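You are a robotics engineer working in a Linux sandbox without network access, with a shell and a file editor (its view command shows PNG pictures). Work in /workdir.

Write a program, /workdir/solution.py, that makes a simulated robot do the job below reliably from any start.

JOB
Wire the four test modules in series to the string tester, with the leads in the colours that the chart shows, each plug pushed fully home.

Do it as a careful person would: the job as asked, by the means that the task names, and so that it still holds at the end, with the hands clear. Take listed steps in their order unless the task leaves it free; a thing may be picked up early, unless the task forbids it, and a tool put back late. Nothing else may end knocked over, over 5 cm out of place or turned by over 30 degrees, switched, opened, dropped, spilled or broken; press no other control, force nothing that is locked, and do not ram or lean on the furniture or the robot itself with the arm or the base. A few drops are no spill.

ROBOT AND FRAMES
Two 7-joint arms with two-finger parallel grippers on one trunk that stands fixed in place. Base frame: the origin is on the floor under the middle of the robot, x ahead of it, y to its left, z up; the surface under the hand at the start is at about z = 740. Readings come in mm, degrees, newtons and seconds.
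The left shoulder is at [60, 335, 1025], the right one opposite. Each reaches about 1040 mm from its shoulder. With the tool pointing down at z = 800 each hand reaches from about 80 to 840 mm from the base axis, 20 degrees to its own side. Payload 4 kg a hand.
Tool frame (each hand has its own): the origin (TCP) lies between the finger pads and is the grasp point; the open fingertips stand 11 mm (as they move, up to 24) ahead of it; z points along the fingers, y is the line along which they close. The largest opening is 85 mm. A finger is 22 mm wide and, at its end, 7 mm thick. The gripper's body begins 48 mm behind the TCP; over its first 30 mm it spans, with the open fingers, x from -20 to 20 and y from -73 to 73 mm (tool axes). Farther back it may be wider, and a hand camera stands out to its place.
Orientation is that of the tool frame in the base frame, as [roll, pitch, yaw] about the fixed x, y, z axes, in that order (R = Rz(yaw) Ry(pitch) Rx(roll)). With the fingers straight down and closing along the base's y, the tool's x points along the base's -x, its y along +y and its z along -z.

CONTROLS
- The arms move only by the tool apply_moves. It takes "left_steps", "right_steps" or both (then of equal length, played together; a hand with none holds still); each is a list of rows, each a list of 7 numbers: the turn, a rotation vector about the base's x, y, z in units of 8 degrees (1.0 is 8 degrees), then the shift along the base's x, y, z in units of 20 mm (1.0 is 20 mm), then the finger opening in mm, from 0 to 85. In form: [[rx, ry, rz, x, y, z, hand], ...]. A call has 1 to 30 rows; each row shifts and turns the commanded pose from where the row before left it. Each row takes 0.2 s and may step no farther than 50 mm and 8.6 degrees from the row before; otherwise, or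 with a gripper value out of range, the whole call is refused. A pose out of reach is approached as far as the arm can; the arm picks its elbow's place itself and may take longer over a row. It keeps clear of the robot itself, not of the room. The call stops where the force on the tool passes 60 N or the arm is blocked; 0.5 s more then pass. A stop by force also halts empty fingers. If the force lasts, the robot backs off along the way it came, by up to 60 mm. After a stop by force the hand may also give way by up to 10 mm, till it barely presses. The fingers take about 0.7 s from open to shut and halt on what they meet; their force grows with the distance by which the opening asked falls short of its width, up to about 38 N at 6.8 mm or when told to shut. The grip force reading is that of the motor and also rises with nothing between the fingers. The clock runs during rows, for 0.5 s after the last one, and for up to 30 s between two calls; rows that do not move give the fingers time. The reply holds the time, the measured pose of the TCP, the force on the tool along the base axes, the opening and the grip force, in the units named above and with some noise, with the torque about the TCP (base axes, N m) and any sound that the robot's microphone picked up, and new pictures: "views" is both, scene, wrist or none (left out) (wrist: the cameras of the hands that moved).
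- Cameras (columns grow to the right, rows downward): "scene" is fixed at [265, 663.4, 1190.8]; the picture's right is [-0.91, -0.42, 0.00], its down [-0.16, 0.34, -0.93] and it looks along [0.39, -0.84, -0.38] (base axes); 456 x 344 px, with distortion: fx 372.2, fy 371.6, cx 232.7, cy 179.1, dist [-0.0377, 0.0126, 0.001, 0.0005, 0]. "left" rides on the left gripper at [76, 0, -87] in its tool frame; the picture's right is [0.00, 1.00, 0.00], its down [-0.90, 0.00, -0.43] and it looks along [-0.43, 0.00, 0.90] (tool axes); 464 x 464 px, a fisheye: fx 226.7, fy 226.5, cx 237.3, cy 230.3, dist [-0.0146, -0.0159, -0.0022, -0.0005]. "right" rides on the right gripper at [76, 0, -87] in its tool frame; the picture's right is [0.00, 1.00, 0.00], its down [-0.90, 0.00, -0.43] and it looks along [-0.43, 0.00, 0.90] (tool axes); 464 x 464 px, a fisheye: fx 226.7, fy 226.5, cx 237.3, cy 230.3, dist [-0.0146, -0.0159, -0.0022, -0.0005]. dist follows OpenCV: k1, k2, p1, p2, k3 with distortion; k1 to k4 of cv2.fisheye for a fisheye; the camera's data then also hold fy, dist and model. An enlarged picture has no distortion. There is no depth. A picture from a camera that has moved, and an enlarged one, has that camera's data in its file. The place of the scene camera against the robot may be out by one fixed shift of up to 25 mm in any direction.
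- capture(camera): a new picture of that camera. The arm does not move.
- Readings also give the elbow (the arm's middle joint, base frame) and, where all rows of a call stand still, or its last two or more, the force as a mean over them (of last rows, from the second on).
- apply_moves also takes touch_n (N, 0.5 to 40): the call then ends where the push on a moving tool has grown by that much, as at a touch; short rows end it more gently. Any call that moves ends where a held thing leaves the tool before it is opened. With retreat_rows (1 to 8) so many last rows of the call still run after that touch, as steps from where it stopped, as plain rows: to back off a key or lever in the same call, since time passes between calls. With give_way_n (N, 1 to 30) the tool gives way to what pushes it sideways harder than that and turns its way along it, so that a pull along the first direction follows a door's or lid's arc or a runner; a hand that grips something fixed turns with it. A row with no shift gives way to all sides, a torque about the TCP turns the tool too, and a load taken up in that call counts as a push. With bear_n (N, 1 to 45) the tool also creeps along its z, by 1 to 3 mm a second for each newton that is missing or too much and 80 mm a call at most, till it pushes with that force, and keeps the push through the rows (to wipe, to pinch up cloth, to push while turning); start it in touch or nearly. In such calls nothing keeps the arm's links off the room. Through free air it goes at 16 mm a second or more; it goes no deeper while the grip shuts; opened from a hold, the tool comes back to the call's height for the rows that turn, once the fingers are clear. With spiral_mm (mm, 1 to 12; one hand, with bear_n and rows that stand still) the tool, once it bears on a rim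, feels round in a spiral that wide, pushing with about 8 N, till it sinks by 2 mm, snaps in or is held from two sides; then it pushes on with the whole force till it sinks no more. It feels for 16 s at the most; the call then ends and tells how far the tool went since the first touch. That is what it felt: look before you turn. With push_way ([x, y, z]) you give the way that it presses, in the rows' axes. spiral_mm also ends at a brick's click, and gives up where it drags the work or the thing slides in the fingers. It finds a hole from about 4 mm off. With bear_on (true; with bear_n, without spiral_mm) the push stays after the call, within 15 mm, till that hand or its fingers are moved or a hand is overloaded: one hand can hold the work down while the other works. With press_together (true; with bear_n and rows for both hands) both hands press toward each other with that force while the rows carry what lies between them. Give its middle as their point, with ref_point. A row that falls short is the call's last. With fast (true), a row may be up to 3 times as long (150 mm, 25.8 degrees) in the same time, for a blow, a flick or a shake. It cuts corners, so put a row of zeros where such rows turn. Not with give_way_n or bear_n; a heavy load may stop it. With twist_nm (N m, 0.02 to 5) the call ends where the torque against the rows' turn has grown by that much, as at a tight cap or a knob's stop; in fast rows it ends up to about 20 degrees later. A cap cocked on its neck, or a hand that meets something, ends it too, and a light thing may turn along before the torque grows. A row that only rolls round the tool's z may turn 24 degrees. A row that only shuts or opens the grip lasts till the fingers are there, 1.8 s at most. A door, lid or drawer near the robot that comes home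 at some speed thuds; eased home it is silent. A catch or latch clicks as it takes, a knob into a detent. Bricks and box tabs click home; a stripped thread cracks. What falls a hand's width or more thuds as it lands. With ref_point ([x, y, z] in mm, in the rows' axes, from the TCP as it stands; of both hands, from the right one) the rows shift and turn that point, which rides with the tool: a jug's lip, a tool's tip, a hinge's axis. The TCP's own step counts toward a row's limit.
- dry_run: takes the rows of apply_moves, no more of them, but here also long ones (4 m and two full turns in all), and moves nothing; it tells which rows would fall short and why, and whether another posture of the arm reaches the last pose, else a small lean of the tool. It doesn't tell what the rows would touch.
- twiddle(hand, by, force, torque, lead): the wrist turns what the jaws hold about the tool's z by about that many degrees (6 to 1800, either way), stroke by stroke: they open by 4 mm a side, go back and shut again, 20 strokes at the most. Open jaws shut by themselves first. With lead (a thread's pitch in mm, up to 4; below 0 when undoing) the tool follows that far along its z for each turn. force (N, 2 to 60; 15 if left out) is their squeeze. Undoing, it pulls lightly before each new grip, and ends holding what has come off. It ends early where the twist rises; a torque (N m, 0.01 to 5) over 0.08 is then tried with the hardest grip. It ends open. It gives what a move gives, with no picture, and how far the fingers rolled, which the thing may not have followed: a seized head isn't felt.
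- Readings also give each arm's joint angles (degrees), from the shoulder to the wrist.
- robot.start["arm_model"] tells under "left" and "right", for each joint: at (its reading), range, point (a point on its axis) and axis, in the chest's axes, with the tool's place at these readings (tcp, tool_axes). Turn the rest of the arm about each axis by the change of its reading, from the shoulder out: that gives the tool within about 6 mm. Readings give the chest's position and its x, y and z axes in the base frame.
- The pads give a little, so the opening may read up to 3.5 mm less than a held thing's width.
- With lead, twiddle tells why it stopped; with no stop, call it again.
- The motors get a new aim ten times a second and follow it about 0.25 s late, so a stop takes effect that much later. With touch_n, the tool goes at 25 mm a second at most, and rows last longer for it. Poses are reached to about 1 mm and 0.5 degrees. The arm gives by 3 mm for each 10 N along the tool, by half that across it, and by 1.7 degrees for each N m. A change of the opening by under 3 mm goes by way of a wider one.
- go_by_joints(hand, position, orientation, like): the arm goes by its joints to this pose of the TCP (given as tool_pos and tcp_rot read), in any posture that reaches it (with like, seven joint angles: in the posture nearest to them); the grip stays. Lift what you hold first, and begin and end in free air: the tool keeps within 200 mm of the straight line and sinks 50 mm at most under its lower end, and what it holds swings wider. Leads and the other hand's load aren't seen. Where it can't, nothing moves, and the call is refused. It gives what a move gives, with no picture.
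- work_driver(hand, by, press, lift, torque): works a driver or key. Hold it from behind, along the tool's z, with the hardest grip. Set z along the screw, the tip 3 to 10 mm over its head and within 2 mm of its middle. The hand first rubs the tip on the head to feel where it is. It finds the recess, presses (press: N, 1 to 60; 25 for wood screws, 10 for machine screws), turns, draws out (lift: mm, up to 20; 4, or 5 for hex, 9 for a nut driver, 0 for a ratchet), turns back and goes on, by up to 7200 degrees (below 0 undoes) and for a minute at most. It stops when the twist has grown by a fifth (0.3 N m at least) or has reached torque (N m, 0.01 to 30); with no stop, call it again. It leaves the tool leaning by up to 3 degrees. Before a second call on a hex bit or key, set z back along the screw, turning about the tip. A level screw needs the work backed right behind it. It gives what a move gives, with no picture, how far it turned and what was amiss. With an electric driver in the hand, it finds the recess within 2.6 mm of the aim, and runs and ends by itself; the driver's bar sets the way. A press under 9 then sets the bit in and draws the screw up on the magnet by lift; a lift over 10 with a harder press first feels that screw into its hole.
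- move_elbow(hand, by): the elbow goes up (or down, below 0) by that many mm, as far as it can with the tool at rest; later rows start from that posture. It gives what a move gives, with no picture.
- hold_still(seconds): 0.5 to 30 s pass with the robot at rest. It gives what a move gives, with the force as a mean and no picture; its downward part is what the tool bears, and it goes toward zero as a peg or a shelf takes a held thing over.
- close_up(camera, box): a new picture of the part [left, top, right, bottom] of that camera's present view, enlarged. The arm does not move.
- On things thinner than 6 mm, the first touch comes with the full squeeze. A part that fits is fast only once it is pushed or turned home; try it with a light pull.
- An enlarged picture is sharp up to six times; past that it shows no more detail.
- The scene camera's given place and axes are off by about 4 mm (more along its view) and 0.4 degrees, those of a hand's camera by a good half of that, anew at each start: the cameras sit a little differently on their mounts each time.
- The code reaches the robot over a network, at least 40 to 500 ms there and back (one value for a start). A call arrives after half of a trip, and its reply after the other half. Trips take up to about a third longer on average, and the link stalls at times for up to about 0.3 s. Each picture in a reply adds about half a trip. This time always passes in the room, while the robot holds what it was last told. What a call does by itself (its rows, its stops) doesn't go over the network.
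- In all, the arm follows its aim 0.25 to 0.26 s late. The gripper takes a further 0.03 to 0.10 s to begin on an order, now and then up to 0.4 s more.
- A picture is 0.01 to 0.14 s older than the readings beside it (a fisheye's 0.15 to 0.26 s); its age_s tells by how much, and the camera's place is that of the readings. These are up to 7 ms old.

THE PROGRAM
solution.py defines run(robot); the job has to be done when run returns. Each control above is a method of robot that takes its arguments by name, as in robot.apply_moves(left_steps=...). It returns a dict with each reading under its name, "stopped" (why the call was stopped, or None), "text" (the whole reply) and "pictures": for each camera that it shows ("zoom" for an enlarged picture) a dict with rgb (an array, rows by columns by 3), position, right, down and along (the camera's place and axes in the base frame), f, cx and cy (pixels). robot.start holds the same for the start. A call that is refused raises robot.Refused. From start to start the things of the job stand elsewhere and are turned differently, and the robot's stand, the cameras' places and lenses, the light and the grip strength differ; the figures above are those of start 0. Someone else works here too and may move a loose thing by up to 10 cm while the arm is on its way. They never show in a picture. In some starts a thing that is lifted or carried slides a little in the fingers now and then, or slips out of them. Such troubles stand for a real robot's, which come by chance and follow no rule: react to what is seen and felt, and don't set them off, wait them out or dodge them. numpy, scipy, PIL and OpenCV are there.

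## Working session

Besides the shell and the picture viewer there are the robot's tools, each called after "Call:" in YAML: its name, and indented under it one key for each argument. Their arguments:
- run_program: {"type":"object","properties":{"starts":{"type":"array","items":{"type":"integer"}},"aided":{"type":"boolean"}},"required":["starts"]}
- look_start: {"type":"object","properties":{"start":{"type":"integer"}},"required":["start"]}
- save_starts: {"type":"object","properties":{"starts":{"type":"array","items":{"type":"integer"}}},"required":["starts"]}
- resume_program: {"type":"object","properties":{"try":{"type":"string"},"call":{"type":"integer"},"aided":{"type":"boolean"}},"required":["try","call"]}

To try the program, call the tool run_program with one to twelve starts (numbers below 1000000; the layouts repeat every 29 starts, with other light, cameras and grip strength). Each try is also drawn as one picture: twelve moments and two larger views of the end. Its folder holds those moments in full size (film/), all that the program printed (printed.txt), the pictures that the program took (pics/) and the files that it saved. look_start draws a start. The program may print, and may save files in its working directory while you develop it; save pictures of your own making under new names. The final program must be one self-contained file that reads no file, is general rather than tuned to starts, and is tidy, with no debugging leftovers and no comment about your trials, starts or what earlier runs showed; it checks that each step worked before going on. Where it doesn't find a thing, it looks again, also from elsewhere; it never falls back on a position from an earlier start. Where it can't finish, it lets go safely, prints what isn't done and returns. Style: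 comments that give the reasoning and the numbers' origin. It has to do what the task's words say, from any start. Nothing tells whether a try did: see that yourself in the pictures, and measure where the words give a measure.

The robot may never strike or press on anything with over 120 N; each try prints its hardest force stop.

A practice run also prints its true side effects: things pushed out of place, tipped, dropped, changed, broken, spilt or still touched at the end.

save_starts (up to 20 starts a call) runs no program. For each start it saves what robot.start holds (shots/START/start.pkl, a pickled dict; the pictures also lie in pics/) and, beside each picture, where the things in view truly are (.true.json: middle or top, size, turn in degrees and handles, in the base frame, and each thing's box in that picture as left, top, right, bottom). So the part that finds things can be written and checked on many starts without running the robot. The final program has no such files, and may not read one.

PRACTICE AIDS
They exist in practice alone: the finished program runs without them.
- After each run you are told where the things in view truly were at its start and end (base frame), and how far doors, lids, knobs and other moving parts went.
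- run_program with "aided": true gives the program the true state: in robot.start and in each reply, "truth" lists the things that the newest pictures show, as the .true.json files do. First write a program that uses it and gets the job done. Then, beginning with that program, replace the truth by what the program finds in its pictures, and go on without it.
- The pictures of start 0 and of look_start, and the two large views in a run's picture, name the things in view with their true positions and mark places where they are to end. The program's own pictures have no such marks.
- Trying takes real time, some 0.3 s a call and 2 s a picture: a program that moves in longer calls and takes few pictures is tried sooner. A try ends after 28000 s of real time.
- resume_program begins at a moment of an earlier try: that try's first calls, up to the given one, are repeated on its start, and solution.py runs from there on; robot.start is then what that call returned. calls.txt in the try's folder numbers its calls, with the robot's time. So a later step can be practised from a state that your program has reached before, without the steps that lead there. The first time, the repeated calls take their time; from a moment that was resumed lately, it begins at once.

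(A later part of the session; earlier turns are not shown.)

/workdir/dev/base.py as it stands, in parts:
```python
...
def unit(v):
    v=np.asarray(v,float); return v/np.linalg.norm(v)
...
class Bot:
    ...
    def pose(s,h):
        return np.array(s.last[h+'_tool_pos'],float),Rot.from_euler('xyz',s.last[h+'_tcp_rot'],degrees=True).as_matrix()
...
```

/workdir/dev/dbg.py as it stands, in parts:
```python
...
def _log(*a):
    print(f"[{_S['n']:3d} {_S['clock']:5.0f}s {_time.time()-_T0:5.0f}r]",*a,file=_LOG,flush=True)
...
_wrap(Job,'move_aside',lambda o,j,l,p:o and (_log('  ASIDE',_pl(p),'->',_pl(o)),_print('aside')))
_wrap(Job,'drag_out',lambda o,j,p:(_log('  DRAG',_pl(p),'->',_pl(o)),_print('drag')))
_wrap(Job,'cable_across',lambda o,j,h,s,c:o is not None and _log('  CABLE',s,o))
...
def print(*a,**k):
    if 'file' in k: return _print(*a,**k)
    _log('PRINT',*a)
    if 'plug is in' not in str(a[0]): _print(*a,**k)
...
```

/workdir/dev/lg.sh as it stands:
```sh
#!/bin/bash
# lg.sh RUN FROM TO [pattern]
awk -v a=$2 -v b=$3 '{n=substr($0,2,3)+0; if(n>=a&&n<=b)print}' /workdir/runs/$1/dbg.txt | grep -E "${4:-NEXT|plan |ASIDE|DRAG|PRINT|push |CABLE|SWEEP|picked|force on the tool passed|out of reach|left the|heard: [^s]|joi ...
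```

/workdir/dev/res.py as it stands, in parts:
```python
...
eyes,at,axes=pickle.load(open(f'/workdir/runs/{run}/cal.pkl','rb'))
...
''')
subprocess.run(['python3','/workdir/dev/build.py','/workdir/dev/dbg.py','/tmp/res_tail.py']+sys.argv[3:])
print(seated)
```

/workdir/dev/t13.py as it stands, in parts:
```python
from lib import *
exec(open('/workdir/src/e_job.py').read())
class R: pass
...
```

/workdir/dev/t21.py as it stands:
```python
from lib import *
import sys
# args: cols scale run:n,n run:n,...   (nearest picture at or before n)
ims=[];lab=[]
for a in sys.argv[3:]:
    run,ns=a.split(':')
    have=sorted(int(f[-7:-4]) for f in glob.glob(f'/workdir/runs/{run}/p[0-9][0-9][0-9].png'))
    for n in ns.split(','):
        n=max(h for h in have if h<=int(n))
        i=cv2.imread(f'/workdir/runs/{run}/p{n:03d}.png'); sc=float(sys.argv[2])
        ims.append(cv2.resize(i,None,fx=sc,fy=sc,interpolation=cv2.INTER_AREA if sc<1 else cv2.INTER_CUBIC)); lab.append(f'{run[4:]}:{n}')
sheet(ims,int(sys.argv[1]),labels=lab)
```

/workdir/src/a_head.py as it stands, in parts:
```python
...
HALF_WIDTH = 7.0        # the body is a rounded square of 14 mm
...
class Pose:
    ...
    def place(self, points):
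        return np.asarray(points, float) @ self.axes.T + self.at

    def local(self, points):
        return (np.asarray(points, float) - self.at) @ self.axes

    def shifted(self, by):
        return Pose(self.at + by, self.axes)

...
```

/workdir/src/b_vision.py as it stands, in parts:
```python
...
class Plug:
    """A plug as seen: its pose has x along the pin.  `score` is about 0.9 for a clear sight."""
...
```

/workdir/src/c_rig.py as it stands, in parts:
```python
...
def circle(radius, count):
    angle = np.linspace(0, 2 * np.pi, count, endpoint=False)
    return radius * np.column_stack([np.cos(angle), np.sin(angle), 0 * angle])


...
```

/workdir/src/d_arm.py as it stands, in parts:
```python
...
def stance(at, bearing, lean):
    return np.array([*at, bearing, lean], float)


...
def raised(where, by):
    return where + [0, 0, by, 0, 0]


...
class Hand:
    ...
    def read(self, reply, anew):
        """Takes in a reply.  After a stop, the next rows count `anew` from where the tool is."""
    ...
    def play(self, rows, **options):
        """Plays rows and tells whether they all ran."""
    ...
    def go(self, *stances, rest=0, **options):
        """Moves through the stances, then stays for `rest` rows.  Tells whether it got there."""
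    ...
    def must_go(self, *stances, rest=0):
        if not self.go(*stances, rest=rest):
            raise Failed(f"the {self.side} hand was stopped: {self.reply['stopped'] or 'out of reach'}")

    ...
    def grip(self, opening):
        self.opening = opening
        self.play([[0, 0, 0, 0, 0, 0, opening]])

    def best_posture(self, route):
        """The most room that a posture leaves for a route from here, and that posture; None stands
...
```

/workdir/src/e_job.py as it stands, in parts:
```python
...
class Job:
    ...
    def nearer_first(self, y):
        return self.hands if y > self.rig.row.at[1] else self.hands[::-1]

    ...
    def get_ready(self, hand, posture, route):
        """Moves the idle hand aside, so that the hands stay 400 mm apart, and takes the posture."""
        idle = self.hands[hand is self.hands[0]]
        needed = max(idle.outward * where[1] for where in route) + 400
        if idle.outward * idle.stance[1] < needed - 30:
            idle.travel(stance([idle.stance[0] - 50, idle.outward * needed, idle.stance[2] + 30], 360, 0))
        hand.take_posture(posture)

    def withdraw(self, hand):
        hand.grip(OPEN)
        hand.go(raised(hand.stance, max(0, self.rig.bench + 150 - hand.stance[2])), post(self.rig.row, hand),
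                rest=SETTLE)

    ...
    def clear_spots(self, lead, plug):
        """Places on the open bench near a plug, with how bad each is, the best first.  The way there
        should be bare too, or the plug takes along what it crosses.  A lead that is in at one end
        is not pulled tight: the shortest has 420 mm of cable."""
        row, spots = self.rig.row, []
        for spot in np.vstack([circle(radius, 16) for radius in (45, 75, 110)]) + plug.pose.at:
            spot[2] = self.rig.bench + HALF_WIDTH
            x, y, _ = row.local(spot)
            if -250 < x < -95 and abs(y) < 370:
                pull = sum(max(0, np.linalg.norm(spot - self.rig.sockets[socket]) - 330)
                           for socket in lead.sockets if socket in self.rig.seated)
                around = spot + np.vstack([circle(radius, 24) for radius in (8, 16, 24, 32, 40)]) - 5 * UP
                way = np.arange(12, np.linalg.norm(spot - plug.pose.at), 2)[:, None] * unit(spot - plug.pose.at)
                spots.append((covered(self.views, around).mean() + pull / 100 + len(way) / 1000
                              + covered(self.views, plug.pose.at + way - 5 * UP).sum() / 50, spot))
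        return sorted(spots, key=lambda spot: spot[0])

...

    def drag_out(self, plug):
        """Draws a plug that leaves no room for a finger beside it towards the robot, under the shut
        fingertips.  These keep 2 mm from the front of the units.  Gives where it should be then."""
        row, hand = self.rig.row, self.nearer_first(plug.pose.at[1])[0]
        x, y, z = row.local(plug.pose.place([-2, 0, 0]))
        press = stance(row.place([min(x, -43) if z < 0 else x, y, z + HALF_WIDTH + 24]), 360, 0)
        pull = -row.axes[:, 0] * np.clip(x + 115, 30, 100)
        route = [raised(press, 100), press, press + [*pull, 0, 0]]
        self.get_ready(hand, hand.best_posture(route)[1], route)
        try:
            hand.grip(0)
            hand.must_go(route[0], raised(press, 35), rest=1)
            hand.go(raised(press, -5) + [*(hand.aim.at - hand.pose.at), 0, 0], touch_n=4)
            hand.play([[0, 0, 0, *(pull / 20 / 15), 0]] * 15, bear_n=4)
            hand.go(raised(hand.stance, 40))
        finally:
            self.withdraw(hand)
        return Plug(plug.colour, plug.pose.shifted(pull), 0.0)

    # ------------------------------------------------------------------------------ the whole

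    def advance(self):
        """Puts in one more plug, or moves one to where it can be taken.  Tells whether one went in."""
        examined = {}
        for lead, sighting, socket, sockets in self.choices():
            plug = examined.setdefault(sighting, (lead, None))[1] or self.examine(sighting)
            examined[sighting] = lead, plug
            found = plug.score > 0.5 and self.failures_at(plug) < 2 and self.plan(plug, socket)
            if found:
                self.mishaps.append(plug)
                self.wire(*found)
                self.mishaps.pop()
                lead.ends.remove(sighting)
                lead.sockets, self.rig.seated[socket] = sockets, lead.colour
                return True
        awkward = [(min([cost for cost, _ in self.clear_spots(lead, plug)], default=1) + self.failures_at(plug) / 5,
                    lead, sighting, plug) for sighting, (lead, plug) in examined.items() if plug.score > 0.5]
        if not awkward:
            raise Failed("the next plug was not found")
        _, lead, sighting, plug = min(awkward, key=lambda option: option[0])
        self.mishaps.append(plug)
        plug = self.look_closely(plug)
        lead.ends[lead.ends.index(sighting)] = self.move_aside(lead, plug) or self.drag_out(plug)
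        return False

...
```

View /workdir/view/a.png

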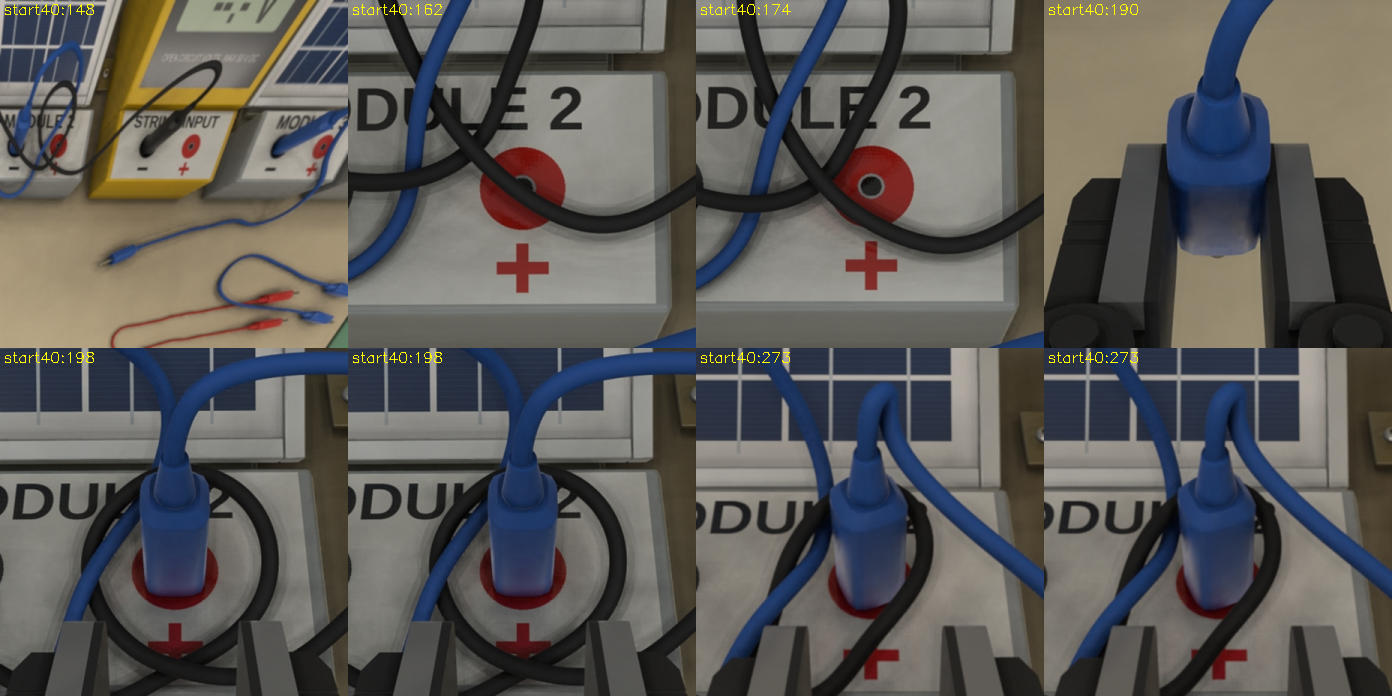

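```bash
cd /workdir; python3 - <<'E'
import re,glob,collections,numpy as np
d=collections.defaultdict(list)
for f in glob.glob('runs/01[2-9]*/dbg.txt'):
    for l in open(f):
        m=re.search(r'proud (module \d .|tester .) (\S+) \[\[([\d.\-, ]+)\]\]',l)
        if m: d[eval(m[3])[2]].append(None if m[2]=='None' else round(float(m[2]),1))
for z in sorted(d):
    v=[x for x in d[z] if x is not None]
    print(z,len(d[z]),'None',d[z].count(None),np.percentile(v,[0,5,50,95,100]) if len(v)>12 else v, sorted(v)[-6:] if len(v)>12 else '')
E
W=170 dev/lg.sh 019_start33 195 275; cd dev; python3 t21.py 3 1 019_start33:207,238,243
```

```text
789.0 27 None 0 [-0.9  -0.77 -0.3   0.17  0.5 ] [0.0, 0.0, 0.0, 0.1, 0.2, 0.5]
790.0 201 None 1 [-3.9 -1.1 -0.2  0.8  1.7] [1.0, 1.2, 1.2, 1.4, 1.5, 1.7]
791.0 5 None 1 [2.0, 1.5, 1.4, 0.8] 
793.0 1 None 0 [3.9] 
[199]   DRAG blue[654.9 141.5 749.4] b67 p-8 s0.84 err[2.9 9.5 1.4] -> blue[583.8 141.5 749.4] b67 p-8 s0.00 err[-68.2   9.5   1.4]
[203] NEXT blue[649.6 122.5 747.2] b-119 p0 s0.71 err[-2.4 -9.5 -0.8] module 2 + clutter 0.61
[204]   plan module 2 + NONE blue[651.3 125.5 747.7] b-119 p0 s0.73 err[-0.7 -6.5 -0.3]
[204]   plan module 3 - NONE blue[651.3 125.5 747.7] b-119 p0 s0.73 err[-0.7 -6.5 -0.3]
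[205]   plan module 2 + NONE blue[659.6  87.7 747.2] b78 p0 s1.00 err[ 1.6 -0.3  0.2]
[205]   plan module 3 - NONE blue[659.6  87.7 747.2] b78 p0 s1.00 err[ 1.6 -0.3  0.2]
[216]   DRAG blue[658.7  88.  747.2] b78 p0 s0.95 err[ 1.7 -2.   0.2] -> blue[583.5  88.  747.2] b78 p0 s0.00 err[-27.5 -40.    0.2]
[220] NEXT blue[611.6 128.4 747.2] b54 p0 s0.87 err[0.6 0.4 0.2] module 3 - clutter 0.00
[221]   plan module 3 - right 66 0 [605. 120. 768. 234.  24.] repose
[224]    joints right [ -17.   39.  -69.   85. -139.  -78.  126.] -> [ -17.   40.  -70.   85. -138.  -79.  126.]
[229]   picked w 13.6 err [-0.81 -0.29  0.68] (66, 4.5)
[235]   push True off [ 0.59  0.24 -0.34] F [0.0, 0.6, 0.1] w 13.6 SNAP
[242] NEXT blue[643.2  27.3 747.2] b92 p0 s0.91 err[ 1.2 -1.7 -0.8] module 2 + clutter 0.16
[243]   plan module 2 + NONE blue[642.6  28.1 747.2] b92 p0 s1.00 err[ 0.6 -0.9 -0.8]
[254]   DRAG blue[642.2  28.6 747.5] b92 p-0 s0.86 err[-2.8  1.6 -0.5] -> blue[583.1  28.6 747.5] b92 p-0 s0.00 err[-61.9   1.6  -0.5]
[258] NEXT blue[646.3  26.2 747.2] b93 p0 s0.89 err[ 1.3 -0.8 -0.8] module 2 + clutter 0.39
[259]   plan module 2 + NONE blue[646.1  25.8 747.2] b92 p0 s1.00 err[ 1.1 -1.2 -0.8]
[270]   DRAG blue[644.8  27.4 747.2] b92 p0 s0.95 err[ 4.8  1.4 -0.8] -> blue[583.   27.4 747.2] b92 p0 s0.00 err[-57.    1.4  -0.8]
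[274] NEXT blue[641.2  25.3 747.2] b93 p0 s0.94 err[ 1.2 -0.7 -0.8] module 2 + clutter 0.00
```

View /workdir/view/a.png

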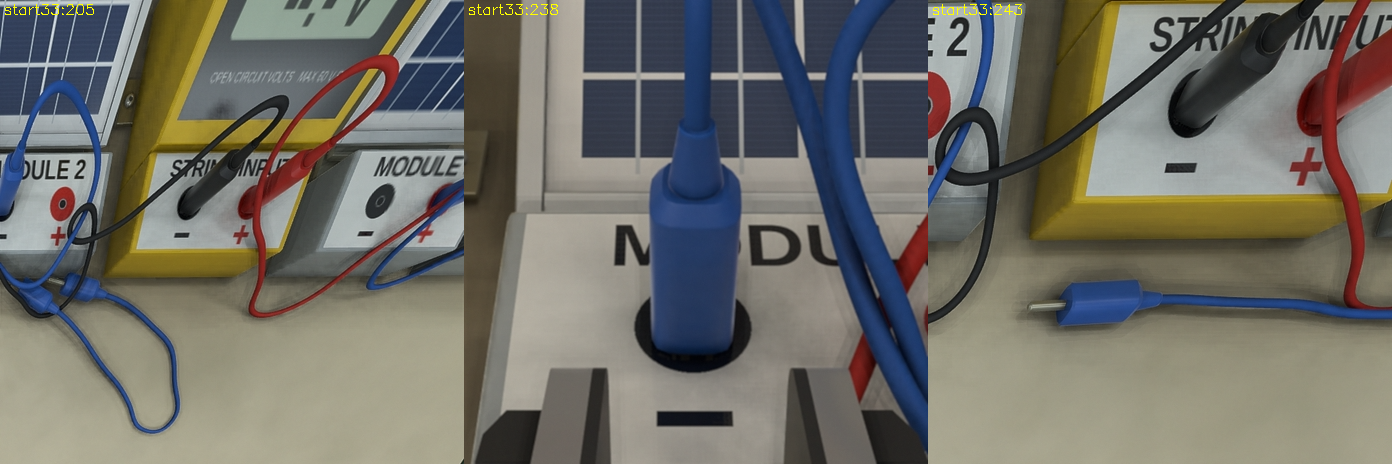

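```bash
cd /workdir; cp -r src dev/src_v3; sed -n '236,243p' runs/019_start33/calls.txt; python3 - <<'E'
import re
p='src/e_job.py'; s=open(p).read()
a=s.index('    def drag_out(self, plug):'); b=s.index('    # ------------------------------------------------------------------------------ the whole')
s=s[:a]+'''    def drag_out(self, lead, plug):
        """Draws a plug that leaves no room for a finger beside it onto the open bench, under the shut
        fingertips.  These keep 2 mm from the front of the units.  Gives where it should be then."""
        row, hand = self.rig.row, self.nearer_first(plug.pose.at[1])[0]
        x, y, z = row.local(plug.pose.place([-2, 0, 0]))
        press = stance(row.place([min(x, -43) if z < 0 else x, y, z + HALF_WIDTH + 24]), 360, 0)
        # Drawn at more than about 30 degrees to its axis, a plug rolls out from under the fingers.
        pulls = [(cost, (spot - plug.pose.at) * [1, 1, 0]) for cost, spot in self.clear_spots(lead, plug)]
        _, pull = min(pulls, key=lambda option: option[0] + 2 * max(0, 0.87 - abs(unit(option[1]) @ plug.pose.axes[:, 0])))
        route = [raised(press, 100), press, press + [*pull, 0, 0]]
        self.get_ready(hand, hand.best_posture(route)[1], route)
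        try:
            hand.grip(0)
            hand.must_go(route[0], raised(press, 35), rest=1)
            hand.go(raised(press, -5) + [*(hand.aim.at - hand.pose.at), 0, 0], touch_n=4)
            hand.play([[0, 0, 0, *(pull / 20 / 20), 0]] * 20, bear_n=4)
            hand.go(raised(hand.stance, 40))
        finally:
            self.withdraw(hand)
        return Plug(plug.colour, plug.pose.shifted(pull), 0.0)

'''+s[b:]
s=s.replace("self.drag_out(plug)","self.drag_out(lead, plug)")
s=s.replace("np.vstack([circle(radius, 16) for radius in (45, 75, 110)])","np.vstack([circle(radius, 24) for radius in (45, 75, 110, 140)])")
open(p,'w').write(s)
p='dev/dbg.py'; s=open(p).read()
s=s.replace("lambda o,j,p:(_log('  DRAG'","lambda o,j,l,p:(_log('  DRAG'")
open(p,'w').write(s)
E
python3 dev/res.py 019_start33 239
```

```text
236 384.1 s apply_moves
237 385.6 s apply_moves
238 385.8 s close_up
239 389.3 s apply_moves
240 392.0 s apply_moves
241 392.2 s capture
242 392.4 s capture
243 393.0 s close_up
['module 2 -', 'module 1 +', 'tester -', 'module 1 -', 'tester +', 'module 4 +', 'module 3 +', 'module 4 -', 'module 3 -']
```

Call:
resume_program:
  try: "019_start33"
  call: 239
  aided: true

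```text
start 33: the program ran to its end; ended at 662 s after 181 calls; force stops 1, the hardest at 60 N; side effects: none; picture: runs/020_start33/film.png
truly, at the start (base frame, mm): black tester lead middle [550.0, 148.0, 743.0]; black banana plug middle [461.0, 260.0, 747.0], turned 36.0 degrees; black banana plug middle [495.0, 282.0, 747.0], turned 42.0 degrees; red tester lead middle [525.0, -224.0, 743.0]; red banana plug middle [491.0, -365.0, 747.0], turned 127.0 degrees; red banana plug middle [533.0, -369.0, 747.0], turned 54.0 degrees; blue link lead middle [568.0, 123.0, 745.0]; blue banana plug middle [567.0, 246.0, 747.0], turned -91.0 degrees; blue banana plug middle [608.0, 238.0, 747.0], turned 28.0 degrees; blue link lead middle [600.0, -36.0, 743.0]; blue banana plug middle [597.0, 89.0, 747.0], turned 15.0 degrees; blue banana plug middle [638.0, 76.0, 747.0], turned 144.0 degrees; blue link lead middle [557.0, -203.0, 758.0]; blue banana plug middle [557.0, -321.0, 747.0], turned -178.0 degrees; blue banana plug middle [593.0, -318.0, 747.0], turned -157.0 degrees
truly, at the end (base frame, mm): black tester lead middle [675.0, 135.0, 796.0]; black banana plug middle [698.0, 265.0, 790.0], turned 87.0 degrees; black banana plug middle [698.0, 20.0, 790.0], turned -18.0 degrees; red tester lead middle [684.0, -118.0, 799.0]; red banana plug middle [698.0, -275.0, 790.0], turned 179.0 degrees; red banana plug middle [698.0, -30.0, 790.0], turned -179.0 degrees; blue link lead middle [690.0, 189.0, 806.0]; blue banana plug middle [698.0, 315.0, 790.0], turned 2.0 degrees; blue banana plug middle [698.0, 175.0, 790.0], turned 0.0 degrees; blue link lead middle [635.0, -102.0, 772.0]; blue banana plug middle [698.0, -135.0, 790.0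], turned -1.0 degrees; blue banana plug middle [557.0, 54.0, 747.0], turned -149.0 degrees; blue link lead middle [681.0, -223.0, 802.0]; blue banana plug middle [698.0, -324.0, 790.0], turned 153.0 degrees; blue banana plug middle [698.0, -185.0, 789.0], turned 179.0 degrees; corner cap middle [517.0, -550.0, 747.0], turned 4.0 degrees
drag
aside
Trying again: the plug does not sit well in the fingers
Trying again: the plug does not sit well in the fingers
aside
Trying again: the plug does not sit well in the fingers
Trying again: the plug does not sit well in the fingers
aside
aside
Trying again: the plug does not sit well in the fingers
Stopped, as trying again did not help.  Not done: blue plug in module 2 +
real 498
```

```bash
cd /workdir; W=200 dev/lg.sh 020_start33 0 75 "NEXT|plan |ASIDE|DRAG|PRINT|push |CABLE|SWEEP|picked|stopped|out of reach|left the|heard|joints|held|proud"; grep -n "force on the tool passed" -B3 runs/020_start33/dbg.txt | cut -c1-200;  ls runs/020_start33/p0[0-7]*.png | xargs -n1 basename | tr '\n' ' '
```

```text
[  7] NEXT blue[643.3  27.3 747.2] b92 p0 s0.93 err[ 1.3 -1.7 -0.8] module 2 + clutter 0.18
[  8]   plan module 2 + NONE blue[642.7  28.1 747.2] b92 p0 s1.00 err[ 0.7 -0.9 -0.8]
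[ 15]    >> apply_moves stopped in row 1 (left hand): the force on the tool changed by as much as was asked
[ 16]    >> apply_moves stopped in row 6 (left hand): the force on the tool passed its limit at 60 N (the readings are from after the stop)
[ 19]   DRAG blue[641.9  28.9 748. ] b93 p-0 s0.94 err[ 5.9 -3.1 -0. ] -> blue[586.9 124.2 748. ] b93 p-0 s0.00 err[-49.1  92.2  -0. ]
[ 23] NEXT blue[637.6  31.2 747.2] b94 p0 s0.90 err[ 1.6 -0.8 -0.8] module 2 + clutter 0.16
[ 24]   plan module 2 + NONE blue[637.2  30.8 747.2] b94 p0 s1.00 err[ 1.2 -1.2 -0.8]
[ 34]    >> apply_moves stopped in row 1 (left hand): the force on the tool changed by as much as was asked
[ 36]   ASIDE blue[636.5  31.6 747.3] b94 p-0 s0.99 err[ 38.5 -47.4  -0.7] -> blue[583.4  84.6 747.2] b90 p0 s0.00 err[-14.6   5.6  -0.8]
[ 40] NEXT blue[599.3  77.4 747.2] b108 p0 s0.91 err[ 1.3 -1.6 -0.8] module 2 + clutter 0.00
[ 41]   plan module 2 + left 66 -20 [601.  69. 768. 288.  24.] 
[ 42]   CABLE module 2 + [-0.71 -0.71]
[ 48]   picked w 15.6 err [-0.53 -0.49  0.44] (66, 4.5)
[ 50]   held [ 0.45 -0.11  0.13] [-0.   -1.04 -0.36] blue[594.3 125.4 834.5] b159 p-54 s1.00 err[-0.7  0.4 -0.5]
[ 54] PRINT Trying again: the plug does not sit well in the fingers
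[ 57] NEXT blue[601.7  78.8 747.2] b109 p0 s0.91 err[ 0.7 -0.2  0.2] module 2 + clutter 0.00
[ 58]   plan module 2 + left 66 -20 [604.  69. 768. 289.  24.] 
[ 59]   CABLE module 2 + [-0.56 -0.83]
[ 65]   picked w 14.4 err [ 0.36 -0.01 -0.42] (66, 4.5)
[ 67]   held [ 0.77 -0.3  -0.41] [ 0.   -0.49 -0.82] blue[593.7 125.8 836.1] b159 p-55 s1.00 err[-0.3 -0.2  0.1]
[ 71] PRINT Trying again: the plug does not sit well in the fingers
[ 75] NEXT blue[602.6  79.2 747.2] b111 p0 s0.86 err[0.6 0.2 0.2] module 2 + clutter 0.00
12-[ 14   407s   310r]      mv 9 [640.0, 26.6, 815.3] F [0.5, -0.8, -0.7] w 0.2
13-[ 15   409s   312r]    >> apply_moves stopped in row 1 (left hand): the force on the tool changed by as much as was asked; the commanded pose now lies on the row's line, as far along as the tool go
14-[ 15   409s   312r]      mv 1 [641.0, 27.4, 779.5] F [-0.2, 1.7, 1.9] w 0.2
15:[ 16   411s   314r]    >> apply_moves stopped in row 6 (left hand): the force on the tool passed its limit at 60 N (the readings are from after the stop); the commanded pose is now the measured one
p002.png p003.png p006.png p007.png p008.png p011.png p022.png p023.png p024.png p027.png p039.png p040.png p041.png p042.png p045.png p050.png p056.png p057.png p058.png p059.png p062.png p067.png p074.png p075.png p076.png p079.png 
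```

```bash
cd /workdir; sed -n 10,20p runs/020_start33/dbg.txt | cut -c1-260; cd dev; python3 t21.py 3 1 020_start33:11,24,27; ls ../runs/020_start33/film | head -20
```

```text
[ 12   403s   309r]      mv 7 [488.7, 203.2, 972.0] F [-0.7, -0.3, 1.0] w 22.2
[ 13   404s   309r]      mv 1 [488.9, 203.0, 971.9] F [0.0, 0.0, -0.2] w 0.2
[ 14   407s   310r]      mv 9 [640.0, 26.6, 815.3] F [0.5, -0.8, -0.7] w 0.2
[ 15   409s   312r]    >> apply_moves stopped in row 1 (left hand): the force on the tool changed by as much as was asked; the commanded pose now lies on the row's line, as far along as the tool got
[ 15   409s   312r]      mv 1 [641.0, 27.4, 779.5] F [-0.2, 1.7, 1.9] w 0.2
[ 16   411s   314r]    >> apply_moves stopped in row 6 (left hand): the force on the tool passed its limit at 60 N (the readings are from after the stop); the commanded pose is now the measured one
[ 16   411s   314r]    bear from [641.   27.4 779.5]
[ 16   411s   314r]      mv 20 [629.8, 46.8, 779.3] F [-0.3, -0.1, 4.1] w 0.2
[ 17   413s   315r]      mv 1 [629.4, 45.2, 817.6] F [-0.2, 0.0, -0.6] w 0.2
[ 18   414s   315r]      mv 1 [629.4, 45.3, 817.5] F [-0.4, -0.3, -0.3] w 22.0
[ 19   417s   316r]      mv 10 [487.3, 205.3, 969.5] F [-0.5, -0.5, 0.4] w 22.0
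00_0s.png
01_31s.png
02_66s.png
03_93s.png
04_123s.png
05_173s.png
06_219s.png
07_309s.png
08_384s.png
09_480s.png
10_658s.png
11_662s.png
```

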